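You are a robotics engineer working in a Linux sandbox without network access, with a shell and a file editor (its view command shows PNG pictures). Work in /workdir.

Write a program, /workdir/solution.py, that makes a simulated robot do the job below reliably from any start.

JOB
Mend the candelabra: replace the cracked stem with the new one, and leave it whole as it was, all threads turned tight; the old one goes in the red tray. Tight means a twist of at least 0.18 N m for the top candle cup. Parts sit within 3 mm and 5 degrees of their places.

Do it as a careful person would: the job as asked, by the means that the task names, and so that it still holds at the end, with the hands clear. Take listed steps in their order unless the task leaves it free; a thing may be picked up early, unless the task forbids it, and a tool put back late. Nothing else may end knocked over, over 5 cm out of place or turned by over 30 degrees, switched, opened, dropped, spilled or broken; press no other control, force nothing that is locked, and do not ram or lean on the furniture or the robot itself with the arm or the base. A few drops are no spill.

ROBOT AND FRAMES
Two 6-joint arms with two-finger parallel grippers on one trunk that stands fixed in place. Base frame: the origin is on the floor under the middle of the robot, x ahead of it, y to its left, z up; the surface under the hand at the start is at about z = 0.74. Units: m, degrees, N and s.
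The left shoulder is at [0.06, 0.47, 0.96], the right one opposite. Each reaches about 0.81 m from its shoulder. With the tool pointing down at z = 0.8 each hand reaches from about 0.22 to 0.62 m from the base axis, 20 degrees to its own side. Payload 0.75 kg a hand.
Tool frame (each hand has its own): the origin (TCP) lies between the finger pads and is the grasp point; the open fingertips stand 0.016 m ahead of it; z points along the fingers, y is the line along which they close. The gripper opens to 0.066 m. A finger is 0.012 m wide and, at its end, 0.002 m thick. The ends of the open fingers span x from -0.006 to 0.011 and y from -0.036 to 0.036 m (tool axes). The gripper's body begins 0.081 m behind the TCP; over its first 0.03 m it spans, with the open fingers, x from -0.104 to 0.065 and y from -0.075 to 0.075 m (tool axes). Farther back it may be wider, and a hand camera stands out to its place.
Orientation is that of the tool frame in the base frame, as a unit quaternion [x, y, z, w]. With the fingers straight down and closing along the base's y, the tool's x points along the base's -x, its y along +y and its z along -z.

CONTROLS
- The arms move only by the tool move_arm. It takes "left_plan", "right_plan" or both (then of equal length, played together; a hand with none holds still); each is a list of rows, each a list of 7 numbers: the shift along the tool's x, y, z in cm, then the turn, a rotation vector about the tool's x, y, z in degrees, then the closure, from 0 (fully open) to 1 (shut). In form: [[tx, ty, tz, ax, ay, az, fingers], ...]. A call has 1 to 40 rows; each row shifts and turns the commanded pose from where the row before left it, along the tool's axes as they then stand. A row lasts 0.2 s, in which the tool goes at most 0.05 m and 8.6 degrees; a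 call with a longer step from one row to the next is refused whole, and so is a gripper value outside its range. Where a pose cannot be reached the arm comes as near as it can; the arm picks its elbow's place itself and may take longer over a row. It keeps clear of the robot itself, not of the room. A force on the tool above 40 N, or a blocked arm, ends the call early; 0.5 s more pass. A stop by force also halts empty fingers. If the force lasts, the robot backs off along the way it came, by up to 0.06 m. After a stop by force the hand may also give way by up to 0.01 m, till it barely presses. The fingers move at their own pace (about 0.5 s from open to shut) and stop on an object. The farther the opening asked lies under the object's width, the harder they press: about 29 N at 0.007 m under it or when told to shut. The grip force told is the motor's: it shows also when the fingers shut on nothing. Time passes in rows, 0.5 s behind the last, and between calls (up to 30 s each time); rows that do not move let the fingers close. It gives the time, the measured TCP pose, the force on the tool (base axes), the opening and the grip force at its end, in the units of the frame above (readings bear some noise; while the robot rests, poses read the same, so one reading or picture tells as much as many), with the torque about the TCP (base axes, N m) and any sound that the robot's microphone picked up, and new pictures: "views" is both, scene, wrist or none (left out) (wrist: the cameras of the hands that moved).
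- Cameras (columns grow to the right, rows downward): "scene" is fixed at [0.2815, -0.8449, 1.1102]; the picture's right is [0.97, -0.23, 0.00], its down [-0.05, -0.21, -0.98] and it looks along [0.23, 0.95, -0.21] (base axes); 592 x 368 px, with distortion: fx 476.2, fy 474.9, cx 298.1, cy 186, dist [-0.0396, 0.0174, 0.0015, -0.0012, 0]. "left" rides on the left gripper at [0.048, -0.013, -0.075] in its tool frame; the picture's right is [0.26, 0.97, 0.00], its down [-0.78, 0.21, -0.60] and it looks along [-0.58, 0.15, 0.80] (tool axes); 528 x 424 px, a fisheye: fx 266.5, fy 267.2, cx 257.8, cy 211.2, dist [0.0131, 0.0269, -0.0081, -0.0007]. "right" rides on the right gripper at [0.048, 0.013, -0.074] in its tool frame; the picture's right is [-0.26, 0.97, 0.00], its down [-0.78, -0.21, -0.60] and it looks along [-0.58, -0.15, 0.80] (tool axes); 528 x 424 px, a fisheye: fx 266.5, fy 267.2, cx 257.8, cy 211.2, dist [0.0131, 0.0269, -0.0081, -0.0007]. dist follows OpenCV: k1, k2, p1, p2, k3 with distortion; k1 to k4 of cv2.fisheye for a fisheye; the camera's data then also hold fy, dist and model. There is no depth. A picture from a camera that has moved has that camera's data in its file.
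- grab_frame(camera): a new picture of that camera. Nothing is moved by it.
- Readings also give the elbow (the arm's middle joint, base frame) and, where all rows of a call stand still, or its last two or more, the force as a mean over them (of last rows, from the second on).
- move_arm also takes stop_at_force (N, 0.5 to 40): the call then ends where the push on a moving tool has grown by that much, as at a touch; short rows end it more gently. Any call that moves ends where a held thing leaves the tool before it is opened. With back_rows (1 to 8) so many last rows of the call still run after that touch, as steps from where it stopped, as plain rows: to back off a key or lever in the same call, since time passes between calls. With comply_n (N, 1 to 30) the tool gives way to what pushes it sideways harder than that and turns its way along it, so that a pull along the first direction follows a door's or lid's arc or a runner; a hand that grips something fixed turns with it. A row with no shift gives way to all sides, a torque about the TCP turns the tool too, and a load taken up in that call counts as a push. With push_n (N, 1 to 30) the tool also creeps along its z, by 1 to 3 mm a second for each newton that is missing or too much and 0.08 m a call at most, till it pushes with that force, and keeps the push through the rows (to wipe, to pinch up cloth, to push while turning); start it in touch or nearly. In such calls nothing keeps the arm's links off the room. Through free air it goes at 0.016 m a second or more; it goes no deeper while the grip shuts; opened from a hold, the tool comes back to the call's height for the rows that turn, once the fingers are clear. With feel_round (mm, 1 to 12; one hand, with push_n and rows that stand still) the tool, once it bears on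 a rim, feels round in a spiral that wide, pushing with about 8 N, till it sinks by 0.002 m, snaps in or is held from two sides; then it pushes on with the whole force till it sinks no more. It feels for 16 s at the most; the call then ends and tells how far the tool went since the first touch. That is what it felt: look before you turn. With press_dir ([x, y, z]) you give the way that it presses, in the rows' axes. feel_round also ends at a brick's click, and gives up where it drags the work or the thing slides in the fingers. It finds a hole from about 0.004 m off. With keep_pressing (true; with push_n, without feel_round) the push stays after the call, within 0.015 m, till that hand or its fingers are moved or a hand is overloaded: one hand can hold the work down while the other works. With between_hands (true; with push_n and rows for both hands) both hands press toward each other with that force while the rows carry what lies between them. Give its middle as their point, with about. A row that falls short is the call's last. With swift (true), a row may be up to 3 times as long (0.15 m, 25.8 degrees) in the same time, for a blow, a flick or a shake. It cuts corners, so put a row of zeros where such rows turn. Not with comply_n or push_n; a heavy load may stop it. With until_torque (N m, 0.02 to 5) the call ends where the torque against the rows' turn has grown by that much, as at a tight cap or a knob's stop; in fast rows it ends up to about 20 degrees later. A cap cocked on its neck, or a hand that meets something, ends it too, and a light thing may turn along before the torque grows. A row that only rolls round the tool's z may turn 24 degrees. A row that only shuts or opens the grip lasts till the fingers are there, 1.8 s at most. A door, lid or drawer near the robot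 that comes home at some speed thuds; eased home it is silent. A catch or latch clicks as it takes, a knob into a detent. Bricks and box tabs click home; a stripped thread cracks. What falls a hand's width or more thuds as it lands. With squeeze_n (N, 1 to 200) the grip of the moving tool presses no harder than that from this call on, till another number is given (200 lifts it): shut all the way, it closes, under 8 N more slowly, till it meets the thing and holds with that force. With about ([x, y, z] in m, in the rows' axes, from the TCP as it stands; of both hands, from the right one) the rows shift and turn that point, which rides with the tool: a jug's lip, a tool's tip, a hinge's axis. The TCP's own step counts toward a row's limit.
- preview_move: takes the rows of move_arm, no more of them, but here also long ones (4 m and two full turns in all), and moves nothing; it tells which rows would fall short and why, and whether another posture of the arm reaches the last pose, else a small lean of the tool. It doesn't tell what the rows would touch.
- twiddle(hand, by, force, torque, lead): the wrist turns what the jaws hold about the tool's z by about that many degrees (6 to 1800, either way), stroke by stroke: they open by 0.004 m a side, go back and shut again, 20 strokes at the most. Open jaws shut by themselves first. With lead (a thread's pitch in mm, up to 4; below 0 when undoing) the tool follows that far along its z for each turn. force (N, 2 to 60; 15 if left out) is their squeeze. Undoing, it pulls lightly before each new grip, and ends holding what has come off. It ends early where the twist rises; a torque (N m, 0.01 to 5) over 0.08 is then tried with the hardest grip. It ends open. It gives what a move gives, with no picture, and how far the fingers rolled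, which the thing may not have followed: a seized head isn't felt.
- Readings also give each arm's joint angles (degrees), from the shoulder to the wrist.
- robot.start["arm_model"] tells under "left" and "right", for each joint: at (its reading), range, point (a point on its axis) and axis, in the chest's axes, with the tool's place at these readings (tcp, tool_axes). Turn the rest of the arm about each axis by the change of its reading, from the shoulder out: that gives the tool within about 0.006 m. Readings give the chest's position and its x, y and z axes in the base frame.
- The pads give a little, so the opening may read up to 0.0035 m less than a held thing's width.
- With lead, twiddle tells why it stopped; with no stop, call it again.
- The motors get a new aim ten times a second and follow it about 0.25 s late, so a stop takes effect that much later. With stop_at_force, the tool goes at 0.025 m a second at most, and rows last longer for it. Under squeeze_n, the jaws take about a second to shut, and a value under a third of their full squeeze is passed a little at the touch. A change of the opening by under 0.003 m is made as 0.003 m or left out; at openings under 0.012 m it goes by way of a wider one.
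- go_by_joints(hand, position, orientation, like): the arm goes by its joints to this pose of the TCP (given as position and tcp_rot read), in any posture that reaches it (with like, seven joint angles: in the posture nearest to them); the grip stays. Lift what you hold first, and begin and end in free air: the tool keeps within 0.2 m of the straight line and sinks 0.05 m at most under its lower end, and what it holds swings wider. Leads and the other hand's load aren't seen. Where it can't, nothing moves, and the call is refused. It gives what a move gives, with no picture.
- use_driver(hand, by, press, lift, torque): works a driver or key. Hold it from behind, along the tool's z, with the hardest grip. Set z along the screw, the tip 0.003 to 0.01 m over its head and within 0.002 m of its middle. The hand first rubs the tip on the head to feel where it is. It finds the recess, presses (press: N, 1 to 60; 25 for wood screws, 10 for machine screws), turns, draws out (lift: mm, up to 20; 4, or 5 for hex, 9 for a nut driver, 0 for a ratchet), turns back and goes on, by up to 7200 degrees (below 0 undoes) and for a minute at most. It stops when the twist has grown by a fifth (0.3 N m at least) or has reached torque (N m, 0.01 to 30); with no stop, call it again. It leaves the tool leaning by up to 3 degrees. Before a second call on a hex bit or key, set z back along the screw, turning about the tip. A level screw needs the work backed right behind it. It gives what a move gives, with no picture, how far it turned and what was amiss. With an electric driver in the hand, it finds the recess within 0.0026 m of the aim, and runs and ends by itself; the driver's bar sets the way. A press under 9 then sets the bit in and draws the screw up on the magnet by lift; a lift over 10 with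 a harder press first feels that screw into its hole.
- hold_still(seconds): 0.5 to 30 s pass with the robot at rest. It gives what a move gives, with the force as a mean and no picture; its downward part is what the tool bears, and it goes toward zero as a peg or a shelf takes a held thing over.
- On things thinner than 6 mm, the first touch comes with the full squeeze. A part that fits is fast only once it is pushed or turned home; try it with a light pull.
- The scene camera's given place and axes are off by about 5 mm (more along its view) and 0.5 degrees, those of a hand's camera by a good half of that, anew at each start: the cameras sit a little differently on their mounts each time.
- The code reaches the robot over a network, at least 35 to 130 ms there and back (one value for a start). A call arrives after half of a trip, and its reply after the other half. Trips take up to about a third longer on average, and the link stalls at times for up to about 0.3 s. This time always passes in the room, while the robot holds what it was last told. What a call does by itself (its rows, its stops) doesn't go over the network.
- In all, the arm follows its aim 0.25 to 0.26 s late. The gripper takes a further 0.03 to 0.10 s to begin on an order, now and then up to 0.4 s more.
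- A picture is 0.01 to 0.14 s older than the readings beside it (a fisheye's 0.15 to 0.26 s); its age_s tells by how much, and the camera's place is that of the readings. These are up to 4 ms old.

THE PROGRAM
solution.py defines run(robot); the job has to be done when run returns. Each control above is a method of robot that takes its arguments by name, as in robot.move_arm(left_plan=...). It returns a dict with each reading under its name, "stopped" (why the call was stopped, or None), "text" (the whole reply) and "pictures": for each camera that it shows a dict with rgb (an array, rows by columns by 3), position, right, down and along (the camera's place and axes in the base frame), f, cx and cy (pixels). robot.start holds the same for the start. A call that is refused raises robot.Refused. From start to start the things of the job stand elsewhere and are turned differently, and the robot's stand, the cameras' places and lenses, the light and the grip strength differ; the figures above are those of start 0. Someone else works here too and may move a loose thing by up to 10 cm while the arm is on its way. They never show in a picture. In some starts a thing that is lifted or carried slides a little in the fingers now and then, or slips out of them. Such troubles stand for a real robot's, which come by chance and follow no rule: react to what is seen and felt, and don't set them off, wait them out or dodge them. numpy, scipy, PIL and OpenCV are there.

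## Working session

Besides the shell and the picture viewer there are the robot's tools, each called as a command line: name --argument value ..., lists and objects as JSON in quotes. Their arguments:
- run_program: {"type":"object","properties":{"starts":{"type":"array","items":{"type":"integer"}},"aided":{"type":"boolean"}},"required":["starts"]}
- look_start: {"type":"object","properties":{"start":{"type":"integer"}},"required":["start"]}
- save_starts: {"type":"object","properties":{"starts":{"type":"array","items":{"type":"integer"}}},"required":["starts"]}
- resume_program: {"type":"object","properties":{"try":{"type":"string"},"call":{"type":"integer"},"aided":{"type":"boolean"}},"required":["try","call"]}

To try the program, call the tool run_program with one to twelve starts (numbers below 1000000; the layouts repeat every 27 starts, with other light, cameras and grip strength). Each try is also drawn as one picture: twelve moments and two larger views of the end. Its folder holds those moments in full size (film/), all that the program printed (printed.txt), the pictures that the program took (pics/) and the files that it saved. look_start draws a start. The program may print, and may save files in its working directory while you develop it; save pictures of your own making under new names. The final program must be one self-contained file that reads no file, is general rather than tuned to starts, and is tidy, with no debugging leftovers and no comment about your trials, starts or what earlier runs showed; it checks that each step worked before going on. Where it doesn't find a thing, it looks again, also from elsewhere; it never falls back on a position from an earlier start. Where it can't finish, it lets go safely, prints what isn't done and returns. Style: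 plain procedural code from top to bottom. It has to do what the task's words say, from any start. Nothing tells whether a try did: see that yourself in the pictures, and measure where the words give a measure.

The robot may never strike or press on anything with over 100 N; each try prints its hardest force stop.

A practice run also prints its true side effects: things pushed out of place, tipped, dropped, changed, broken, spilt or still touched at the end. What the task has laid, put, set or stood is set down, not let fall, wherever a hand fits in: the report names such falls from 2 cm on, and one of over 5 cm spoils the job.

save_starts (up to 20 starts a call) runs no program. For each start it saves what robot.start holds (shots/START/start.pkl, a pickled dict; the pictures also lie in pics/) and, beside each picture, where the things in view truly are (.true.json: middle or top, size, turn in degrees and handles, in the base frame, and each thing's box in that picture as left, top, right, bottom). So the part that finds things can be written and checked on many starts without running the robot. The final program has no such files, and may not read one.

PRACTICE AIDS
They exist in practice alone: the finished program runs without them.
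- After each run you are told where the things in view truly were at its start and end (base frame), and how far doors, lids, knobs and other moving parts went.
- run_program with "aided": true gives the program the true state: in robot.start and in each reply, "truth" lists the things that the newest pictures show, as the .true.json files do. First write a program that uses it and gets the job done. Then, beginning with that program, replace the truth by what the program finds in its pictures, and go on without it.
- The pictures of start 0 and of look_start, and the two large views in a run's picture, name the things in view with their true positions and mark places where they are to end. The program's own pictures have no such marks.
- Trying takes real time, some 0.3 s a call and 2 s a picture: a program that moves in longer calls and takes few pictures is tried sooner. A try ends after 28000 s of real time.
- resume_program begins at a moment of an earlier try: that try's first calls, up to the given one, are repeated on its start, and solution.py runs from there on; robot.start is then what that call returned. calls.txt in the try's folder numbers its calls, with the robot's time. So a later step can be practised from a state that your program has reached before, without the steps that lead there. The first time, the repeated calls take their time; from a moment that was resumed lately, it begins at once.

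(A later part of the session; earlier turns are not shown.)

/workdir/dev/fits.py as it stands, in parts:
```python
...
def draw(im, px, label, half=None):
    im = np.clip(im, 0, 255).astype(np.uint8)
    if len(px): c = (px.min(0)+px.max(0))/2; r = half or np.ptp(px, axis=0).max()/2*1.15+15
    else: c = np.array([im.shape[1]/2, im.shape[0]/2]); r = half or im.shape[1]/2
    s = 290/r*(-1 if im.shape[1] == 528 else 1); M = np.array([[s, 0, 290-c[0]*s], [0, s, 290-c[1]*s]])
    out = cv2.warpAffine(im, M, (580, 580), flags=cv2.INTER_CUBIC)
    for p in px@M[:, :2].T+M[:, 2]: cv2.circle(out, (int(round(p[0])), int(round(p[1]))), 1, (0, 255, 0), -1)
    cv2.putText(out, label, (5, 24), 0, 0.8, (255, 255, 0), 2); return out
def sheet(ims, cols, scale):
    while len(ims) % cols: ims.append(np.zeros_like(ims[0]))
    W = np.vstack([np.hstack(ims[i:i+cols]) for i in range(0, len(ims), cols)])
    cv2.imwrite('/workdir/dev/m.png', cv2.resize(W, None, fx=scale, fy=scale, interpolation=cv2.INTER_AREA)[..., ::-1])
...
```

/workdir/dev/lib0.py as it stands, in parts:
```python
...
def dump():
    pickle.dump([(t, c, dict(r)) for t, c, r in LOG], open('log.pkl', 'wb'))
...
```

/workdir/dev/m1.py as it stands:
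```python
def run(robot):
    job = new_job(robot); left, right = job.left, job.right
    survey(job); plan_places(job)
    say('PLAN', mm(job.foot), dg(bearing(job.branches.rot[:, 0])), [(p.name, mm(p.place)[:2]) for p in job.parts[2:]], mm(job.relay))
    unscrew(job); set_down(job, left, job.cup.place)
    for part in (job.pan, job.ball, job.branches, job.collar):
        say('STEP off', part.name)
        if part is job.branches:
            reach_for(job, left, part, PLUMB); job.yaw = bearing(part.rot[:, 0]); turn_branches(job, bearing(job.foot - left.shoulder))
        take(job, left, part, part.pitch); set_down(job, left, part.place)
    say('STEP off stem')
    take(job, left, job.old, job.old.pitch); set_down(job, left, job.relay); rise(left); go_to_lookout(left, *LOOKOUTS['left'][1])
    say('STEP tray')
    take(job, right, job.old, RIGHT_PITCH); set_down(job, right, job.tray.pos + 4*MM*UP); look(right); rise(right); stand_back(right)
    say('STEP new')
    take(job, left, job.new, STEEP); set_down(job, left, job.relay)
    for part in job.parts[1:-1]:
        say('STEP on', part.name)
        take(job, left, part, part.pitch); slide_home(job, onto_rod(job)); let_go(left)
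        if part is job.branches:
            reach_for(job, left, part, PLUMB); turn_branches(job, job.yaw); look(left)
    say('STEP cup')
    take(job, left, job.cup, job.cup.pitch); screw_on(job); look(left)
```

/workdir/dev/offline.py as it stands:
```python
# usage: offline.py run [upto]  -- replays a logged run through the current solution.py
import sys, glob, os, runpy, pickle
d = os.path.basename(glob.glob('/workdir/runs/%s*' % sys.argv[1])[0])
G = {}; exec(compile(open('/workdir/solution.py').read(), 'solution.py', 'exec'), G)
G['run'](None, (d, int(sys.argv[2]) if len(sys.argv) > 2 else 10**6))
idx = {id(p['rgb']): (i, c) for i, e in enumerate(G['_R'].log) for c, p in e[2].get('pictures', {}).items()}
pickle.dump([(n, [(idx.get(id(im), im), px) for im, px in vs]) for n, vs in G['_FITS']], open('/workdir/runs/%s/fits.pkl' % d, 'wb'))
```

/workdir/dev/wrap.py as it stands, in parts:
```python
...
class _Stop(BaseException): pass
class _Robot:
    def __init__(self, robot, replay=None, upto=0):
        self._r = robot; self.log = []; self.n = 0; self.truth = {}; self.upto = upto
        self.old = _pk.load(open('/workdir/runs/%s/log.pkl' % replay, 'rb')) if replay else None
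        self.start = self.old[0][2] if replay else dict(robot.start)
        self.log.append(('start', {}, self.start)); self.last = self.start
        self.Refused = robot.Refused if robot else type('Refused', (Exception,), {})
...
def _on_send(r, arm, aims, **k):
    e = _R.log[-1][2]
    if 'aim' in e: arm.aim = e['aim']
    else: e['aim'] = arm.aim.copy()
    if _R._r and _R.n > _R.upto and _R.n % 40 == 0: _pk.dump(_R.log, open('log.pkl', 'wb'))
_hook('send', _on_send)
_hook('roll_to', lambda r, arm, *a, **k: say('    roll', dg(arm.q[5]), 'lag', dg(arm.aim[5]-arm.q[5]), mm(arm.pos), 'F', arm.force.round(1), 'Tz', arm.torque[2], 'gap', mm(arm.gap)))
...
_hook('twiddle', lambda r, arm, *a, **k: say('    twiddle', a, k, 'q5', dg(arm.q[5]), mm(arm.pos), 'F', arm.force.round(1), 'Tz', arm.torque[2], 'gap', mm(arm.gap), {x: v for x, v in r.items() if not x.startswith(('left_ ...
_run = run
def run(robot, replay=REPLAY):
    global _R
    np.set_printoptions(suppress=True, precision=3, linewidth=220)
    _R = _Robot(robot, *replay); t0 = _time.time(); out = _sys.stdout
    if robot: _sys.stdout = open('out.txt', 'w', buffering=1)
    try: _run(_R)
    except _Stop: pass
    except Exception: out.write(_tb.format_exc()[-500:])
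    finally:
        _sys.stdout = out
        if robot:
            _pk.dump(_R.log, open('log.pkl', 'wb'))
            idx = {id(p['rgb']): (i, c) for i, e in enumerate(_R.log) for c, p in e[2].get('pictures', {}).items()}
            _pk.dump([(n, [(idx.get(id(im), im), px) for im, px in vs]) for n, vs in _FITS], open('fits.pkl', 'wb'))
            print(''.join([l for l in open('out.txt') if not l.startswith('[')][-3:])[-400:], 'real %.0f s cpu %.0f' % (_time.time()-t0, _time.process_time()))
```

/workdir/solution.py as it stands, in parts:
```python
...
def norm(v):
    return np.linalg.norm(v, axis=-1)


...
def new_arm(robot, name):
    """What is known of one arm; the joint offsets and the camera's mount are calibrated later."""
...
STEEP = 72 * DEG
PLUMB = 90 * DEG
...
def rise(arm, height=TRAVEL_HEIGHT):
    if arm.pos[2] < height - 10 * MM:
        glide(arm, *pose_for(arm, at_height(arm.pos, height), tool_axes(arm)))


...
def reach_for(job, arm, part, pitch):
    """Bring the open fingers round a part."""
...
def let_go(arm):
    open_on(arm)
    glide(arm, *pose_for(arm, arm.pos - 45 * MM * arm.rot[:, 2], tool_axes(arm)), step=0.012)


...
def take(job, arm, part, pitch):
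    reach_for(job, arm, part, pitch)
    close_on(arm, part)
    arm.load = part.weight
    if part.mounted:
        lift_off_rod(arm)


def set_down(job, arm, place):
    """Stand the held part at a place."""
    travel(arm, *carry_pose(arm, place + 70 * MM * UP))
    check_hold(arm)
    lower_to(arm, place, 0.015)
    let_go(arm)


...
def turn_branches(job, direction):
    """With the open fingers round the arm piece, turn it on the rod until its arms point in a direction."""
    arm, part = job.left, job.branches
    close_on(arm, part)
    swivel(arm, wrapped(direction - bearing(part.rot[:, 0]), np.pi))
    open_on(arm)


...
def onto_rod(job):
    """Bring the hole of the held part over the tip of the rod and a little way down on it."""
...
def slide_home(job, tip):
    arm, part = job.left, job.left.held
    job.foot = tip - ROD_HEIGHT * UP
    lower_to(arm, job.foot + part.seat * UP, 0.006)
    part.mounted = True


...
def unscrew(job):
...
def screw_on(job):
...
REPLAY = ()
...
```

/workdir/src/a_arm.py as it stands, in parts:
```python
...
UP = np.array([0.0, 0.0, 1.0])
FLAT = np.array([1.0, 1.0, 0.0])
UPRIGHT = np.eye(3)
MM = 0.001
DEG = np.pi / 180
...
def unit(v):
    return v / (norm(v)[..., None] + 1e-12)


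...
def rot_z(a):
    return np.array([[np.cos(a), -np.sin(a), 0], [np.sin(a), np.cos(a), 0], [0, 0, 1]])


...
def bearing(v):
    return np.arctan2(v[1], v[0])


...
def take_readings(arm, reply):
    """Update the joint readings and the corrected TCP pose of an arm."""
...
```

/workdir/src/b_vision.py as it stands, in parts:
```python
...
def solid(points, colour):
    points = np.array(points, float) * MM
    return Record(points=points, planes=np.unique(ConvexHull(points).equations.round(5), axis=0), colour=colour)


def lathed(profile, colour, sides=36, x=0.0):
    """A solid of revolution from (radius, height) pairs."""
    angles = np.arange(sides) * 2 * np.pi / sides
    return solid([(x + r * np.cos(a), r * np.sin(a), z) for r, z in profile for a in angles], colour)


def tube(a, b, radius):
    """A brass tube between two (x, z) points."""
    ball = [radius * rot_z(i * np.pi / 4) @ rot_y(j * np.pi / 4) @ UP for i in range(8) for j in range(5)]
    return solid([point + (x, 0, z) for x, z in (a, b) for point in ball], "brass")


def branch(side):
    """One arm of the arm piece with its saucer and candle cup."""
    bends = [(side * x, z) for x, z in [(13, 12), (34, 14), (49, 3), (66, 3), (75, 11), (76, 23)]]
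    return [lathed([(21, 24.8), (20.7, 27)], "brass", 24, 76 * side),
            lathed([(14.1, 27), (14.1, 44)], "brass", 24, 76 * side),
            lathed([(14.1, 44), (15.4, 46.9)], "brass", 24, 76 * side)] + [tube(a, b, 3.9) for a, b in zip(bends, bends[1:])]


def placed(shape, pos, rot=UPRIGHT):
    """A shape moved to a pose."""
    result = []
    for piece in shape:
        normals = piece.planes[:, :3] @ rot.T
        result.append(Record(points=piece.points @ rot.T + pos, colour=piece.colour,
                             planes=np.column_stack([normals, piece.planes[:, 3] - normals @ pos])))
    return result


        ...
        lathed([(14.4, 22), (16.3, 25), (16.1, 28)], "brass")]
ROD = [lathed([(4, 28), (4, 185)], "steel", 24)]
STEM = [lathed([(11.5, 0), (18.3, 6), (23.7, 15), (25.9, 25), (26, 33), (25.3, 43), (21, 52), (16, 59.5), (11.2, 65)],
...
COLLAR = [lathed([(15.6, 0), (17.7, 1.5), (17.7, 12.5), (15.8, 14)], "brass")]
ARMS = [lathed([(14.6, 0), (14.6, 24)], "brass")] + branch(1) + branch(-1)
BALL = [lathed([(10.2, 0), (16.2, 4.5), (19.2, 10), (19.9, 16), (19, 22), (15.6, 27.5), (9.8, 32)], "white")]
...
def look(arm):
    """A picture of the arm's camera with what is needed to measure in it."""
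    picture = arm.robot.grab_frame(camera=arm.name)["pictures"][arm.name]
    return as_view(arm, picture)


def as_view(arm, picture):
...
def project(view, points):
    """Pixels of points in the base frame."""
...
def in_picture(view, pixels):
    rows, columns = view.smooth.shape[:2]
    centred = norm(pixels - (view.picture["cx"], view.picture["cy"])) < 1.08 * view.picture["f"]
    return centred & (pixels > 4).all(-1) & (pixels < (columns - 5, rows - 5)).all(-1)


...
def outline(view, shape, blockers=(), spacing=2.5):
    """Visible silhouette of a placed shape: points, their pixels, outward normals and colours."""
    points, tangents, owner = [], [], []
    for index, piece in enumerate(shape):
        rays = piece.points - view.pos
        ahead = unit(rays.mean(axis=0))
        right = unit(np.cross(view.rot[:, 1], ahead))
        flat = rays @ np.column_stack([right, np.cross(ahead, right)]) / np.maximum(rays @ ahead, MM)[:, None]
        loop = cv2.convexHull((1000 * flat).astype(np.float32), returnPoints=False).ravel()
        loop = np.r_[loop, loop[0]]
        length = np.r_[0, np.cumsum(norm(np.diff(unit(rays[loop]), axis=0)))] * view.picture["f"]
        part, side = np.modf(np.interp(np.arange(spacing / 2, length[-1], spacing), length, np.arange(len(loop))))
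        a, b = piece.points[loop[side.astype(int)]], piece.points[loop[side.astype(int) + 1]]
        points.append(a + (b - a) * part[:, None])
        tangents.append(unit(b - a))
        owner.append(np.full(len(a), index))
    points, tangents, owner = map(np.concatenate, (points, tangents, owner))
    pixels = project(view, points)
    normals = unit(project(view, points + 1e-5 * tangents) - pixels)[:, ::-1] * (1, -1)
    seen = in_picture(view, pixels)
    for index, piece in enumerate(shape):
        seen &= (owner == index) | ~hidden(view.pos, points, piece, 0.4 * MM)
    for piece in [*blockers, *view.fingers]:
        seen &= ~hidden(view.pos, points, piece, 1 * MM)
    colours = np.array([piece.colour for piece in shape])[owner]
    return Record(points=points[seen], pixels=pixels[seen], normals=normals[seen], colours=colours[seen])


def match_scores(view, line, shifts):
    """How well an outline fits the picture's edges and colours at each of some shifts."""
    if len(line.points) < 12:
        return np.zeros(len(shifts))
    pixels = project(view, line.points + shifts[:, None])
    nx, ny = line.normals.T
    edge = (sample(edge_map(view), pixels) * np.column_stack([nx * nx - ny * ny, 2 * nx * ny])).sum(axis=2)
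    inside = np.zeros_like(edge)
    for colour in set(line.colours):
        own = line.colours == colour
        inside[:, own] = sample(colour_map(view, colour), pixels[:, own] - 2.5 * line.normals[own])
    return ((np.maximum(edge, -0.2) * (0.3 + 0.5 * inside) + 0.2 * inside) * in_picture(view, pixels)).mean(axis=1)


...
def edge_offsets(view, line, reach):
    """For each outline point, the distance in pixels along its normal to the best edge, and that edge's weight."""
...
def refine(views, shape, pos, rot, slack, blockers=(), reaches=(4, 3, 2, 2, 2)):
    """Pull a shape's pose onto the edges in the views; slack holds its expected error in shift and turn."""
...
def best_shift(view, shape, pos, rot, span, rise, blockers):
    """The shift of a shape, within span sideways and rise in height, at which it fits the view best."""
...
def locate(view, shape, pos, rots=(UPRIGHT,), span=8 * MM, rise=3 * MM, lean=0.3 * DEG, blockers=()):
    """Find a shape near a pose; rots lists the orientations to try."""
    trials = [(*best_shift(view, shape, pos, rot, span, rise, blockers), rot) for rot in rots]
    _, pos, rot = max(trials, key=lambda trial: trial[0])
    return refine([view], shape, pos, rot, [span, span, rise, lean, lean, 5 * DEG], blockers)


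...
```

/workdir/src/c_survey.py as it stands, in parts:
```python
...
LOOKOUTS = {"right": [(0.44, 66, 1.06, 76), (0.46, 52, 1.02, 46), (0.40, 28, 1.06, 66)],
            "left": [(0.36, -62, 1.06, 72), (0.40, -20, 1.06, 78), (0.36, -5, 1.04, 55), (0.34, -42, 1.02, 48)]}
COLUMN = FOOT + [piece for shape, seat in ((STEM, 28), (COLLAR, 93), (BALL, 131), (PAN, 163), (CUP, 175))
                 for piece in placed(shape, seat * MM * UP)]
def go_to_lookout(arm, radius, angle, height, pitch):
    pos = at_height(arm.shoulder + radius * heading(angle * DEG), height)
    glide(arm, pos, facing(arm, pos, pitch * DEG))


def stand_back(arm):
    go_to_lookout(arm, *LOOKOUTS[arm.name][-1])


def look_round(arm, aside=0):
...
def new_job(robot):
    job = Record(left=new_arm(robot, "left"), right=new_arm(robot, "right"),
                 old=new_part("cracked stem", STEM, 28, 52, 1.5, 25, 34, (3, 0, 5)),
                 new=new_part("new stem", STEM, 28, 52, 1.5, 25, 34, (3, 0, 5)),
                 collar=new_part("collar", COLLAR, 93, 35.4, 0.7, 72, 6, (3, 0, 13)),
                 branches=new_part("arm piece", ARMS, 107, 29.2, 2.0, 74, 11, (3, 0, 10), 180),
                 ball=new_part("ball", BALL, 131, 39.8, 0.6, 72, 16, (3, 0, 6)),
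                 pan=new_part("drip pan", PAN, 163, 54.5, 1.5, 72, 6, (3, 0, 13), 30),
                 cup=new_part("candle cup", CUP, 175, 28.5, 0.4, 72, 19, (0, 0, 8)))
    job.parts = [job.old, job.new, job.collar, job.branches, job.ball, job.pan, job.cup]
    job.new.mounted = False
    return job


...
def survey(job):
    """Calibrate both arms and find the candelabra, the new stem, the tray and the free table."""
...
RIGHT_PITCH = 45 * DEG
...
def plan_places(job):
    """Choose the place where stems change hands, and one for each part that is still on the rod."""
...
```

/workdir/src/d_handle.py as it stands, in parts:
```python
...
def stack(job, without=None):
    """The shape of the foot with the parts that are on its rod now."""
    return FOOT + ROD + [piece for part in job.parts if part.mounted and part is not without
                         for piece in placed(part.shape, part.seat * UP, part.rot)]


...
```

View /workdir/dev/m.png

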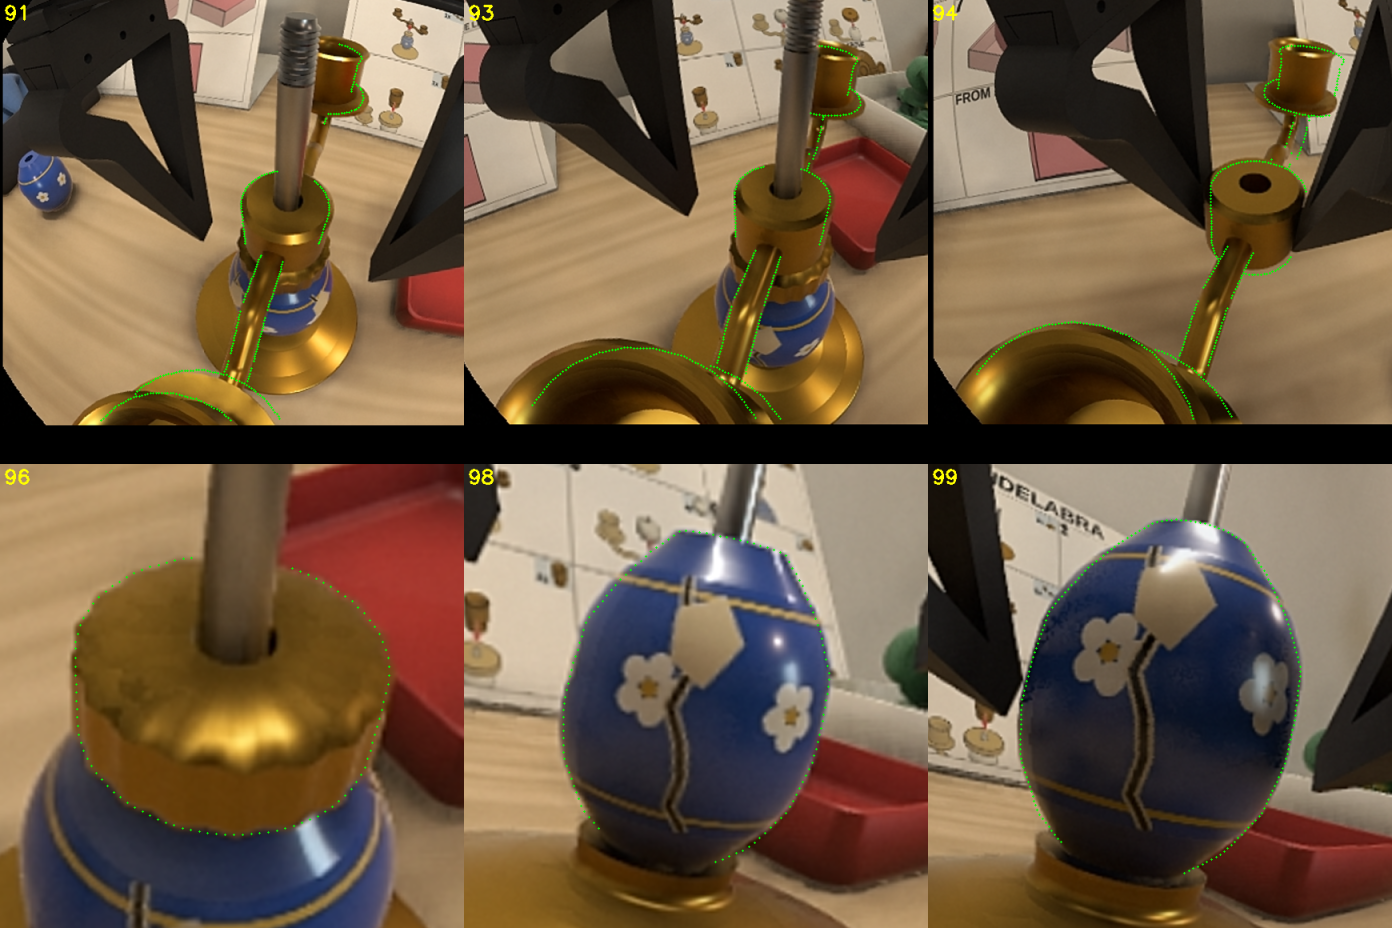

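```bash
cd /workdir && cat > dev/ctx.py <<'E'
# load(run): replays the survey of a run offline; returns job, L and view(i) for the picture of call i
import sys, glob, pickle, io, contextlib, os
sys.path.insert(0,'/workdir/dev')
for f in sorted(glob.glob('/workdir/src/*.py')): exec(compile(open(f).read(), f, 'exec'))
from fits import draw, sheet
np.set_printoptions(suppress=True, precision=2, linewidth=200)
def say(*a): print(*a)
def mm(v): return (np.asarray(v)*1000).round(1)
def dg(v): return (np.asarray(v)/DEG).round(2)
def load(run):
    d=glob.glob('/workdir/runs/%s*'%run)[0]; L=pickle.load(open(d+'/log.pkl','rb'))
    class R:
        start=L[0][2]; n=0
        def __getattr__(s,name):
            def call(**k): s.n+=1; assert L[s.n][0]==name; return L[s.n][2]
            return call
    if os.path.exists(d+'/job.pkl'):
        job=new_job(R()); c=pickle.load(open(d+'/job.pkl','rb'))
        for k in ('left','right','foot','tray','room','headroom'): setattr(job,k,getattr(c,k))
        job.branches.rot=c.branches.rot; job.new.pos=c.new.pos
    else:
        job=new_job(R()); survey(job); job.left.robot=job.right.robot=None; pickle.dump(job,open(d+'/job.pkl','wb'))
    def view(i):
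        cam=L[i][1]['camera']; arm=getattr(job,cam)
        for a in (job.left,job.right): take_readings(a,[e[2] for e in L[:i] if a.name+'_plan' in e[1] or e[0]=='start'][-1])
        return as_view(arm,L[i][2]['pictures'][cam])
    return job,L,view
def truth(L,i,name):
    for e in L[i::-1]:
        for t in e[2].get('truth') or []:
            if name in t['name']: return t
def show(v,shape,pos,rot=UPRIGHT,label='',blockers=(),half=None): return draw(v.picture['rgb'],outline(v,placed(shape,pos,rot),blockers).pixels,label,half)
def ff(f): return '%s tilt %s yaw %.1f sc %.2f sup %.2f n %d'%(mm(f.pos),dg(f.rot[:2,2]).round(1),bearing(f.rot[:,0])/DEG,f.score,f.support,f.count)
E
cat > dev/t9.py <<'E'
exec(open('/workdir/dev/ctx.py').read())
ims=[]
for run in ('016','013_start27','013_start30','013_start44'):
    job,L,view=load(run); idx=[i for i,e in enumerate(L[:25]) if e[0]=='grab_frame'][-4:]
    for i in idx[::2]:
        v=view(i); c=abs(unit((job.foot-v.pos)*FLAT)@job.branches.rot[:,0]); print(run,i,c)
        if c<.62:
            f=locate(v,stack(job),job.foot,lean=1*DEG); print(ff(f))
            for s in (1,-1): ims.append(show(v,placed(branch(s)+ARMS[:1],job.branches.seat*UP,job.branches.rot),f.pos,f.rot,run))
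sheet(ims[:6],3,.85)
E
python3 dev/t9.py
```

```text
016 16 0.4132881212220581
[440.   38.2 739.3] tilt [-0.  -1.2] yaw 1.9 sc 0.55 sup 0.81 n 447
016 21 0.8512345759995892Traceback (most recent call last):
  File "/workdir/dev/t9.py", line 4, in <module>
    job,L,view=load(run); idx=[i for i,e in enumerate(L[:25]) if e[0]=='grab_frame'][-4:]
               ~~~~^^^^^
  File "<string>", line 22, in load
  File "/workdir/src/c_survey.py", line 149, in survey
    views += close_ups(job.right, job.foot)
             ~~~~~~~~~^^^^^^^^^^^^^^^^^^^^^
  File "/workdir/src/c_survey.py", line 100, in close_ups
    go_to_lookout(arm, max(radius, 0.27), bearing(foot - arm.shoulder) / DEG, height if radius > 0.27 else 1.04, pitch)
    ~~~~~~~~~~~~~^^^^^^^^^^^^^^^^^^^^^^^^^^^^^^^^^^^^^^^^^^^^^^^^^^^^^^^^^^^^^^^^^^^^^^^^^^^^^^^^^^^^^^^^^^^^^^^^^^^^^^
  File "/workdir/src/c_survey.py", line 74, in go_to_lookout
    glide(arm, pos, facing(arm, pos, pitch * DEG))
    ~~~~~^^^^^^^^^^^^^^^^^^^^^^^^^^^^^^^^^^^^^^^^^
  File "/workdir/src/a_arm.py", line 253, in glide
    follow(arm, path, learn)
    ~~~~~~^^^^^^^^^^^^^^^^^^
  File "/workdir/src/a_arm.py", line 226, in follow
    send(arm, aims)
    ~~~~^^^^^^^^^^^
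  File "/workdir/src/a_arm.py", line 196, in send
    reply = arm.robot.move_arm(**{arm.name + "_plan": rows[first:first + 40]}, **options)
  File "<string>", line 15, in call
IndexError: list index out of range
```

View /workdir/dev/m.png

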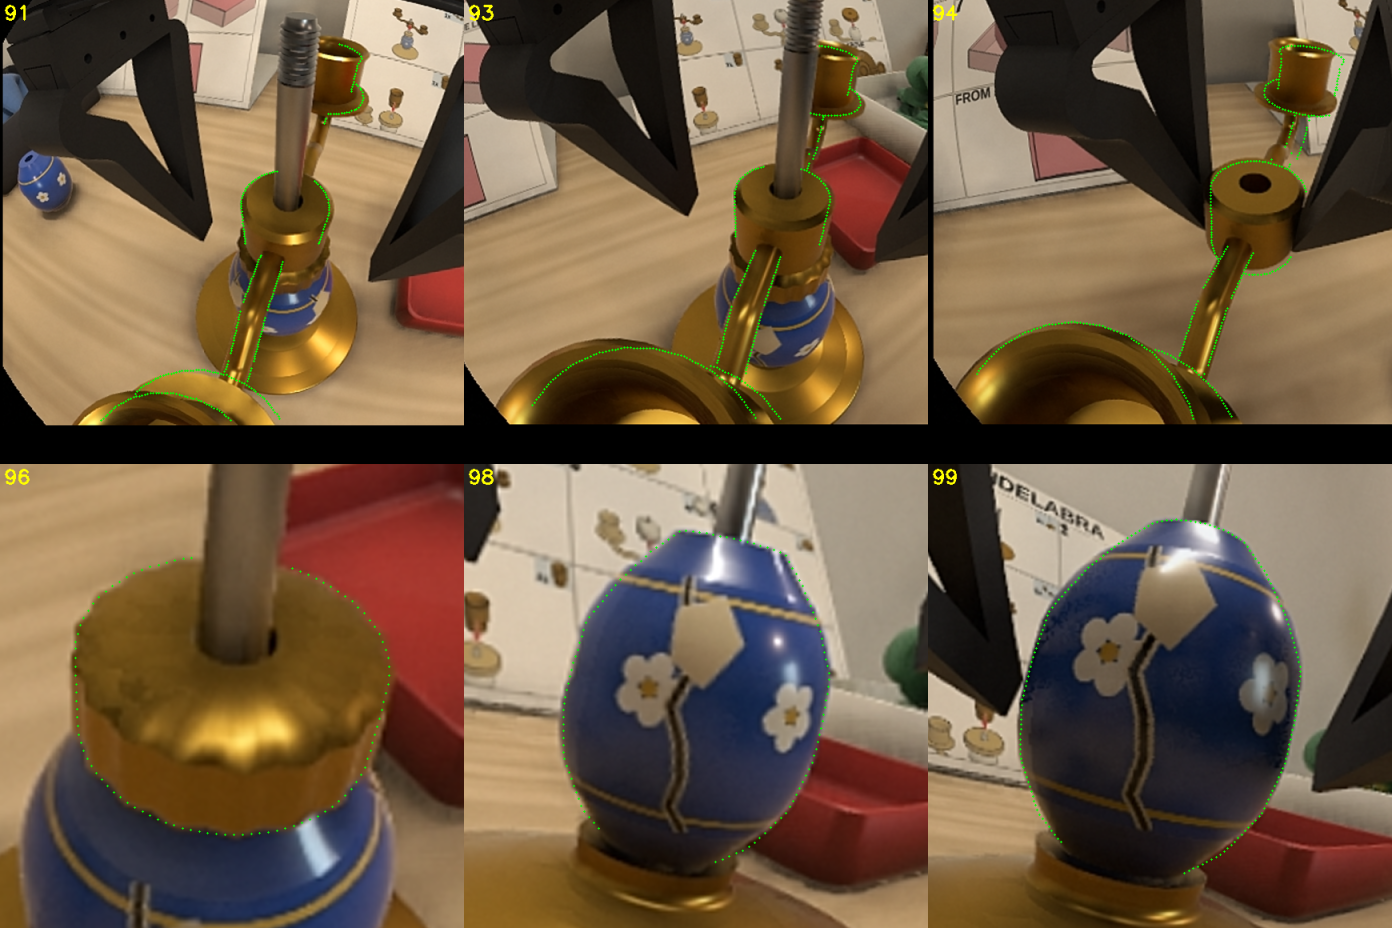

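```bash
cd /workdir && cat > dev/t9.py <<'E'
exec(open('/workdir/dev/ctx.py').read())
job,L,view=load('016'); out=[]
for i in (16,21):
    v=view(i); f=locate(v,stack(job),job.foot,lean=1*DEG); print(ff(f)); R=f.rot@job.branches.rot; o=f.pos+f.rot[:,2]*job.branches.seat
    x,z=np.meshgrid(np.arange(-100,100,1/7),np.arange(52,-8,-1/7))
    P=o+(x[...,None]*R[:,0]+z[...,None]*R[:,2])*MM
    im=cv2.remap(v.picture['rgb'],project(v,P).astype(np.float32),None,cv2.INTER_CUBIC)
    for gx in range(-100,101,10):
        for gz in range(-5,51,5): cv2.circle(im,(int((gx+100)*7),int((52-gz)*7)),2 if gz%10==0 and gx%20==0 else 1,(0,255,0),-1)
    out.append(im)
cv2.imwrite('dev/m.png',np.vstack(out)[...,::-1])
E
python3 dev/t9.py
```

```text
[440.   38.2 739.3] tilt [-0.  -1.2] yaw 1.9 sc 0.55 sup 0.81 n 447
[441.4  38.4 737.9] tilt [0.2 0.2] yaw 0.7 sc 0.56 sup 0.80 n 415
```

View /workdir/dev/m.png

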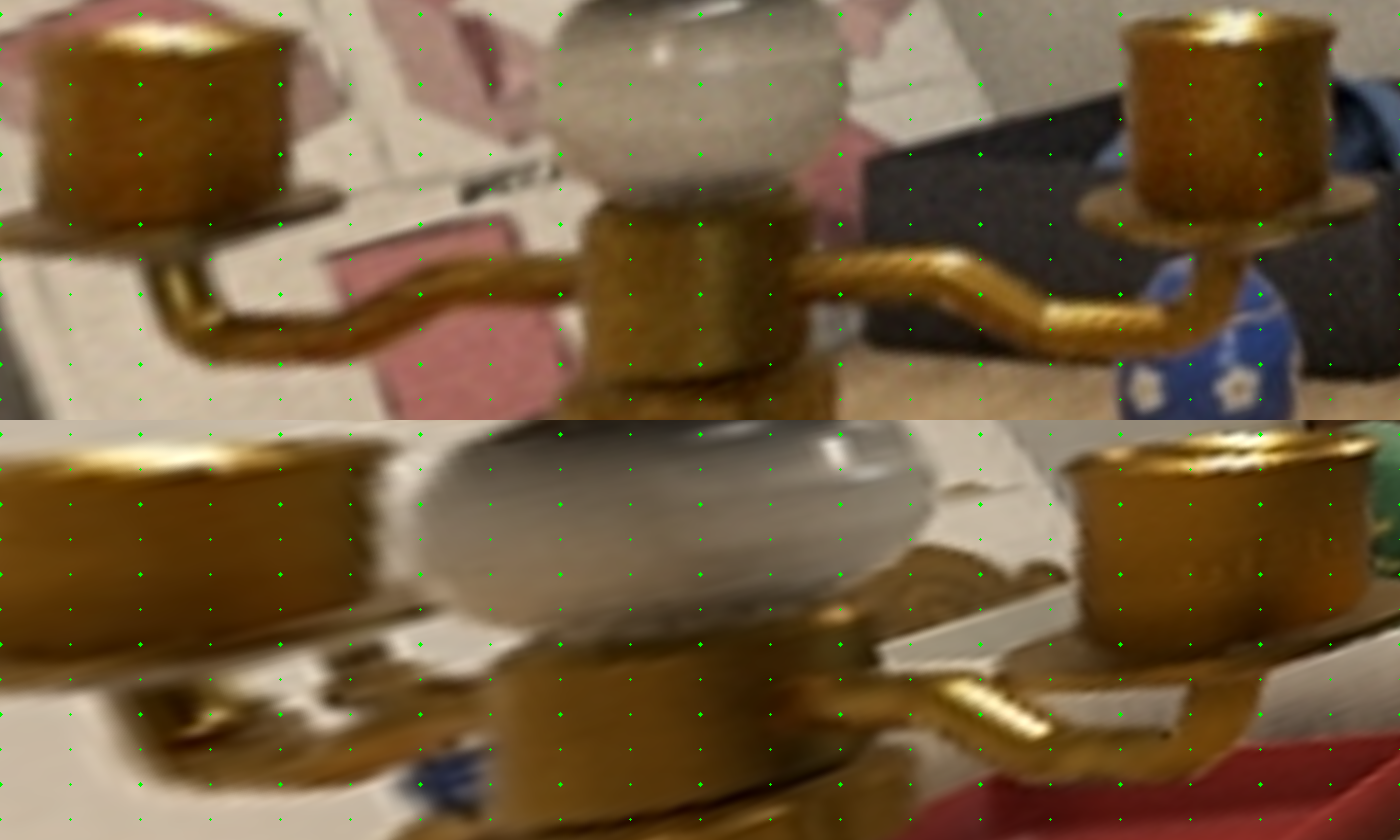

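```bash
cd /workdir && cat > dev/t10.py <<'E'
exec(open('/workdir/dev/ctx.py').read())
job,L,view=load('016')
def make(p):
    hub=[lathed([(p['hr']-p['hc'],0),(p['hr'],p['hc']),(p['hr'],24-p['hc']),(p['hr']-p['hc'],24)],'brass')]
    for s in (1,-1):
        b=[(s*x,z) for x,z in [(13,p['z0']),(p['x1'],p['z1']),(p['x2'],p['z2']),(p['x3'],p['z2']),(p['x4'],p['z4']),(p['X'],19)]]
        hub+=[lathed([(p['sr']-p['st'],p['s0']),(p['sr'],p['s1'])],'brass',24,p['X']*s),lathed([(p['cr'],p['s1']),(p['cr'],44)],'brass',24,p['X']*s),lathed([(p['cr'],44),(p['rr'],p['top'])],'brass',24,p['X']*s)]+[tube(a,c,p['tr']) for a,c in zip(b,b[1:])]
    return hub
p=dict(hr=15,hc=1.5,z0=12,x1=36,z1=13,x2=50,z2=4,x3=68,x4=73.5,z4=10,X=75,sr=21,st=.5,s0=21.5,s1=23,cr=14.1,rr=15.3,top=47,tr=3.5)
I=[16,18,21,23,132,135,143,146,153]; V=[view(i) for i in I]
init={132:([444.3,32,846],178),135:([446,32,845],178),143:([445,33,846],130),146:([445,32,846],130),153:([534,150,815],144)}
def blk(i,pos): 
    if i==153: return []
    return placed((COLUMN if i<30 else COLUMN[:4])+ROD,pos-107*MM*UP)
F=[]
for i,v in zip(I,V):
    pos,yaw=init.get(i,((job.foot+.107*UP)/MM,165)); pos=np.array(pos)*MM
    F.append(locate(v,make(p),pos,[rot_z((yaw+k)*DEG) for k in (-2,-1,0,1,2)],5*MM,4*MM,1.5*DEG,blk(i,pos))); print(i,ff(F[-1]))
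B=[blk(i,f.pos) for i,f in zip(I,F)]
def cost(p):
    sh=make(p); c=0
    for v,f,b in zip(V,F,B):
        o,w=edge_offsets(v,outline(v,placed(sh,f.pos,f.rot),b),3); c+=np.mean(w*np.exp(-o**2/2))
    return c/len(V)
for step in (.6,.4,.3,.2,.15):
    best=cost(p)
    for k in p:
        for s in (1,-1):
            for _ in range(4):
                q=dict(p); q[k]+=s*step*(2 if k[0]=='x' else 1); c=cost(q)
                if c>best+2e-4: p,best=q,c
                else: break
    F=[refine([v],make(p),f.pos,f.rot,[3*MM]*3+[1*DEG]*3,b) for v,f,b in zip(V,F,B)]
    print(round(best,3),{k:round(x,1) for k,x in p.items()})
for i,f in zip(I,F): print(i,ff(f))
sheet([show(v,make(p),f.pos,f.rot,str(i),b) for i,v,f,b in zip(I,V,F,B)][3:],3,.8)
E
time python3 dev/t10.py
```

```text
16 [440.   36.8 846. ] tilt [ 0.2 -1.3] yaw 165.1 sc 0.63 sup 0.81 n 207
18 [439.2  35.2 848.4] tilt [ 0.9 -0.7] yaw 166.8 sc 0.80 sup 0.91 n 232
21 [440.9  39.6 844.4] tilt [0.3 0.2] yaw 166.2 sc 0.58 sup 0.79 n 178
23 [438.7  40.9 848.2] tilt [1.  0.2] yaw 165.6 sc 0.76 sup 0.90 n 182
132 [445.1  31.1 847.5] tilt [ 0.5 -0.2] yaw 178.1 sc 0.74 sup 0.82 n 294
135 [445.7  30.5 848.1] tilt [-0.1  0.2] yaw 177.9 sc 0.71 sup 0.72 n 384
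143 [445.1  33.2 846.1] tilt [-0.1 -0.2] yaw 129.2 sc 0.73 sup 0.76 n 255
146 [445.1  32.9 845.8] tilt [0.3 0.1] yaw 129.3 sc 0.69 sup 0.65 n 352
153 [533.9 151.7 816.2] tilt [-0.1 -0.1] yaw 143.9 sc 0.74 sup 0.64 n 399
0.762 {'hr': 15, 'hc': 2.1, 'z0': 12.6, 'x1': 36, 'z1': 13, 'x2': 50, 'z2': 4.6, 'x3': 68, 'x4': 73.5, 'z4': 10, 'X': 75, 'sr': 21, 'st': 0.5, 's0': 21.5, 's1': 23, 'cr': 14.1, 'rr': 15.3, 'top': 47.6, 'tr': 3.5}
0.807 {'hr': 15, 'hc': 2.1, 'z0': 12.6, 'x1': 34.4, 'z1': 13, 'x2': 50, 'z2': 4.6, 'x3': 68, 'x4': 72.7, 'z4': 10, 'X': 75, 'sr': 21, 'st': 0.5, 's0': 21.1, 's1': 23, 'cr': 14.1, 'rr': 15.3, 'top': 47.6, 'tr': 3.9}
0.839 {'hr': 14.7, 'hc': 2.1, 'z0': 12.6, 'x1': 35.0, 'z1': 12.7, 'x2': 50, 'z2': 4.6, 'x3': 68, 'x4': 72.7, 'z4': 10, 'X': 75, 'sr': 21, 'st': 0.5, 's0': 21.1, 's1': 23, 'cr': 14.1, 'rr': 15.3, 'top': 47.6, 'tr': 3.9}
0.849 {'hr': 14.7, 'hc': 2.1, 'z0': 12.4, 'x1': 35.0, 'z1': 12.7, 'x2': 50, 'z2': 4.6, 'x3': 68, 'x4': 72.7, 'z4': 10, 'X': 75, 'sr': 20.8, 'st': 0.3, 's0': 21.1, 's1': 23.2, 'cr': 14.1, 'rr': 15.3, 'top': 47.6, 'tr': 3.9}
0.855 {'hr': 14.7, 'hc': 2.1, 'z0': 12.4, 'x1': 35.0, 'z1': 12.5, 'x2': 50, 'z2': 4.6, 'x3': 68, 'x4': 72.7, 'z4': 10, 'X': 75, 'sr': 20.8, 'st': 0.3, 's0': 21.1, 's1': 23.2, 'cr': 14.1, 'rr': 15.3, 'top': 47.6, 'tr': 3.9}
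16 [438.2  34.  846.6] tilt [ 0.5 -1.2] yaw 166.6 sc 0.62 sup 0.93 n 203
18 [439.5  35.5 847.9] tilt [ 0.7 -0.5] yaw 166.6 sc 0.81 sup 0.95 n 230
21 [439.4  41.1 845. ] tilt [0.6 0.3] yaw 165.9 sc 0.56 sup 0.86 n 180
23 [438.9  40.5 847.8] tilt [0.9 0.4] yaw 165.7 sc 0.77 sup 0.91 n 175
132 [444.6  31.2 848.8] tilt [1.3 0. ] yaw 177.9 sc 0.73 sup 0.91 n 298
135 [445.5  30.4 849.2] tilt [0.6 0.1] yaw 178.1 sc 0.72 sup 0.82 n 369
143 [443.5  34.5 848.8] tilt [ 0.6 -1. ] yaw 129.7 sc 0.73 sup 0.88 n 251
146 [444.3  33.7 847.2] tilt [ 0.1 -0.7] yaw 129.7 sc 0.68 sup 0.89 n 354
153 [532.5 152.  817.7] tilt [ 0.5 -0.2] yaw 144.2 sc 0.76 sup 0.89 n 408
real	0m25.167s
user	0m24.993s
sys	0m0.348s
```

View /workdir/dev/m.png

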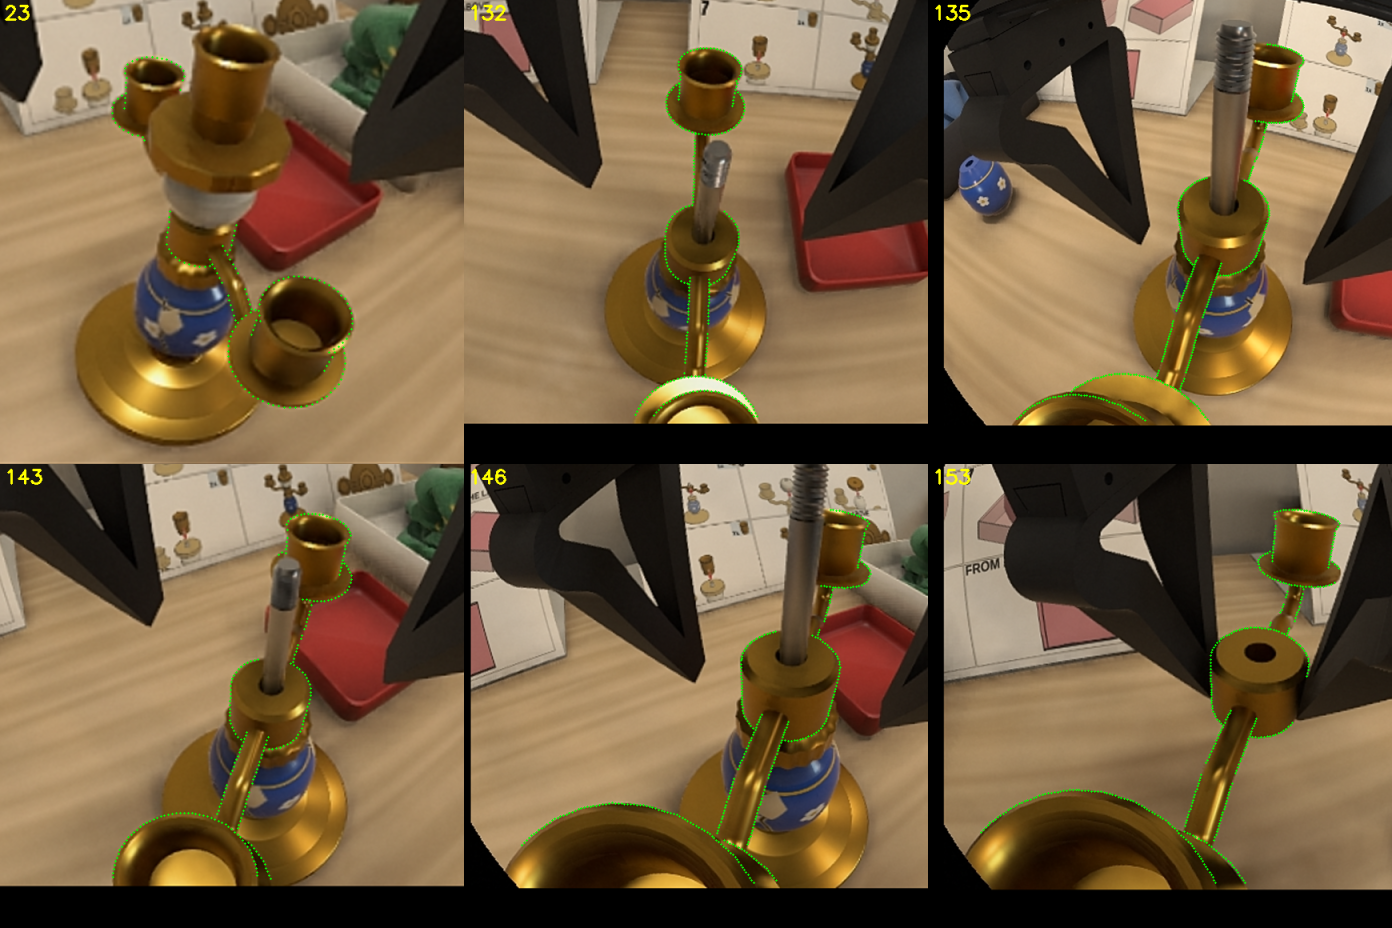

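```bash
cd /workdir && cp dev/m1.py /tmp/m1s.py && python3 - <<'E'
s=open('/tmp/m1s.py').read()
s=s.replace("    say('STEP off stem')\n","    left.robot=right.robot=None; _pk.dump({6:(_R.n,_pk.dumps(job))},open('/workdir/runs/016_start29/snaps.pkl','wb')); print('SNAP',_R.n); return\n")
open('/tmp/m1s.py','w').write(s)
E
dev/build.sh /tmp/m1s.py && python3 dev/offline.py 016 | tail -2
python3 - <<'E'
p='src/b_vision.py'; s=open(p).read()
a=s.index('    bends = [(side'); b=s.index("def placed")
s=s[:a]+'''    bends = [(side * x, z) for x, z in [(13, 12.4), (35.5, 12.5), (50.6, 4.5), (68.8, 4.5), (73.7, 10), (76, 19)]]
    profiles = [[(20.7, 21.2), (21, 23.3)], [(14.2, 23.3), (14.2, 44)], [(14.2, 44), (15.5, 47.7)]]
    return [lathed(profile, "brass", 24, 76 * side) for profile in profiles] + [tube(a, b, 4) for a, b in zip(bends, bends[1:])]


'''+s[b:]
s=s.replace('ARMS = [lathed([(14.6, 0), (14.6, 24)], "brass")]','ARMS = [lathed([(12.9, 0), (14.9, 2), (14.9, 22), (12.9, 24)], "brass")]')
s=s.replace('ROD = [lathed([(4, 28), (4, 185)], "steel", 24)]','ROD = [lathed([(3.7, 28), (3.7, 171)], "steel", 24), lathed([(4, 171), (4, 183), (2.6, 185)], "steel", 24)]')
s=s.replace('''    return Record(points=points, planes=np.unique(ConvexHull(points).equations.round(5), axis=0), colour=colour)''',
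'''    return Record(points=points, planes=np.unique(ConvexHull(points).equations.round(5), axis=0), colour=colour,
                  thickness=np.ptp(points, axis=0).min())''')
s=s.replace("colour=piece.colour,\n","colour=piece.colour, thickness=piece.thickness,\n")
s=s.replace('''    seen = in_picture(view, pixels)
    for index''','''    seen = in_picture(view, pixels) & (norm(points - view.pos) > 52 * MM)
    for index''')
s=s.replace('''    return Record(points=points[seen], pixels=pixels[seen], normals=normals[seen], colours=colours[seen])''',
'''    widths = np.array([piece.thickness for piece in shape])[owner] * view.picture["f"] / norm(points - view.pos)
    inward = -normals * np.maximum(2.5, 0.12 * widths)[:, None]
    return Record(points=points[seen], pixels=pixels[seen], normals=normals[seen], colours=colours[seen], inward=inward[seen])''')
s=s.replace("pixels[:, own] - 2.5 * line.normals[own])","pixels[:, own] + line.inward[own])")
s=s.replace('"""Visible silhouette of a placed shape: points, their pixels, outward normals and colours."""','"""Visible silhouette of a placed shape: points, their pixels, outward normals, and the colours a step inward."""')
a=s.index("    trials = [(*best_shift"); b=s.index("    return refine([view], shape, pos, rot, [span")
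s=s[:a]+'''    def best_of(pos, rots, span, rise):
        return max([(*best_shift(view, shape, pos, rot, span, rise, blockers), rot) for rot in rots], key=lambda trial: trial[0])[1:]
    pos, rot = best_of(pos, rots, span, rise)
    if len(rots) > 1:
        pos, rot = best_of(pos, [rot_z(angle * DEG) @ rot for angle in range(-3, 4)], 4 * MM, 3 * MM)
'''+s[b:]
open(p,'w').write(s)
p='src/c_survey.py'; s=open(p).read()
s=s.replace("0.4, 72, 19, (0, 0, 8)","0.6, 72, 16, (1.5, 0, 8)").replace("29.2, 2.0,","29.6, 1.8,").replace("54.5, 1.5,","54.5, 0.8,").replace("52, 1.5,","52, 1.2,")
open(p,'w').write(s)
E
cat > src/e_job.py <<'E'


# ---------------------------------------------------------------- the job

def fetch(job, arm, part, pitch):
    """Get a part into the hand from wherever it is."""
    if arm.held:
        return
    if part.mounted and part is job.cup:
        return unscrew(job)
    if part.mounted and part is job.branches:
        reach_for(job, arm, part, PLUMB)
        job.spread = bearing(part.rot[:, 0]) if job.spread is None else job.spread
        turn_branches(job, bearing(job.foot - arm.shoulder))
    take(job, arm, part, pitch)


def put_aside(job, part):
    fetch(job, job.left, part, part.pitch)
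    set_down(job, job.left, part.place)


def to_relay(job, stem):
    """Stand a stem where both hands can take it from the side."""
    if stem.mounted or norm((stem.pos - job.relay) * FLAT) > 20 * MM:
        fetch(job, job.left, stem, stem.pitch if stem.mounted else STEEP)
        set_down(job, job.left, job.relay)


def discard(job, stem):
    to_relay(job, stem)
    stand_back(job.left)
    fetch(job, job.right, stem, RIGHT_PITCH)
    set_down(job, job.right, job.tray.pos + 4 * MM * UP)
    look(job.right)
    stand_back(job.right)


def mount(job, part):
    arm = job.left
    if part is job.new:
        to_relay(job, part)
    fetch(job, arm, part, part.pitch)
    if part is job.cup:
        return screw_on(job)
    slide_home(job, onto_rod(job))
    let_go(arm)
    if part is job.branches:
        reach_for(job, arm, part, PLUMB)
        turn_branches(job, job.spread)
    look(arm)


def persist(job, step, part):
    step(job, part)


def prepare(job, part):
    survey(job)
    plan_places(job)


def run(robot):
    job = new_job(robot)
    persist(job, prepare, None)
    for part in (job.cup, job.pan, job.ball, job.branches, job.collar):
        persist(job, put_aside, part)
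    persist(job, discard, job.old)
    for part in (job.new, job.collar, job.branches, job.ball, job.pan, job.cup):
        persist(job, mount, part)
E
python3 - <<'E'
p='/workdir/src/c_survey.py'; s=open(p).read()
s=s.replace('right=new_arm(robot, "right"),\n','right=new_arm(robot, "right"), spread=None,\n')
s=s.replace('''def stand_back(arm):
    go_to_lookout(arm, *LOOKOUTS[arm.name][-1])
''','''def stand_back(arm):
    rise(arm)
    go_to_lookout(arm, *LOOKOUTS[arm.name][2])
''')
open(p,'w').write(s)
p='/workdir/dev/wrap.py'; s=open(p).read()
s=s.replace("        self.start = self.old[0][2] if replay else dict(robot.start)","        self.start = self.old[0][2] if replay else _pk.load(open('/workdir/runs/%s/log.pkl' % SNAP[0], 'rb'))[0][2] if SNAP else dict(robot.start)")
s=s.replace("_run = run\n",'''_SNAPS = {}; _K = [0]; _persist = persist; _BASE = [0]
def persist(job, step, *a):
    k = _K[0]; _K[0] += 1
    if SNAP and k < SNAP[1]: return
    if SNAP and k == SNAP[1]:
        _BASE[0], old = _pk.load(open('/workdir/runs/%s/snaps.pkl' % SNAP[0], 'rb'))[k]; old = _pk.loads(old)
        for name, v in vars(old).items():
            if name in ('left', 'right'): v.robot = _R; vars(getattr(job, name)).update(vars(v))
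            elif hasattr(v, 'mounted'): vars(getattr(job, name)).update({x: y for x, y in vars(v).items() if x in ('pos', 'rot', 'mounted', 'place') or not hasattr(getattr(job, name), x)})
            elif name != 'parts': setattr(job, {'yaw': 'spread'}.get(name, name), v)
    job.left.robot = job.right.robot = None; _SNAPS[k] = (_BASE[0] + _R.n, _pk.dumps(job)); job.left.robot = job.right.robot = _R
    say('STEP', k, 'call', _SNAPS[k][0], step.__name__, [getattr(x, 'name', '') for x in a])
    if k == UNTIL: raise _Stop()
    return _persist(job, step, *a)
_run = run
''')
s=s.replace("            _pk.dump(_R.log, open('log.pkl', 'wb'))\n            idx","            _pk.dump(_R.log, open('log.pkl', 'wb')); _pk.dump(_SNAPS, open('snaps.pkl', 'wb')); open('snap.txt', 'w').write(' '.join(map(str, SNAP)))\n            idx")
s=s.replace("def run(robot, replay=REPLAY):","def run(robot, replay=()):")
s=s.replace("    if _R._r and _R.n > _R.upto and _R.n % 40 == 0: _pk.dump(_R.log, open('log.pkl', 'wb'))\n","")
open(p,'w').write(s)
E
cat > dev/build.sh <<'E'
#!/bin/bash
# usage: [X=extra.py] [UNTIL=step] build.sh [snap_run step]   (prints the call number to resume from)
cd /workdir
cat src/*.py $X > solution.py
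if [ -n "$1" ]; then R=$(basename runs/$1*); echo "SNAP = ('$R', $2)" >> solution.py; python3 -c "import pickle;print('$R', pickle.load(open('runs/$R/snaps.pkl','rb'))[$2][0])"; else echo "SNAP = ()" >> solution.py; fi
echo "UNTIL = ${UNTIL:-None}" >> solution.py
cat dev/wrap.py >> solution.py
python3 -m py_compile solution.py
E
dev/build.sh 016 6
```

```text
[176 320s]     mv l 4 [353.7 268.1 798.5] err [-1.1  2.2 -3. ] q [-2. 12. -3.] F [ 0.6  0.2 -1.8] gap 51.0
SNAP 176
016_start29 176
```

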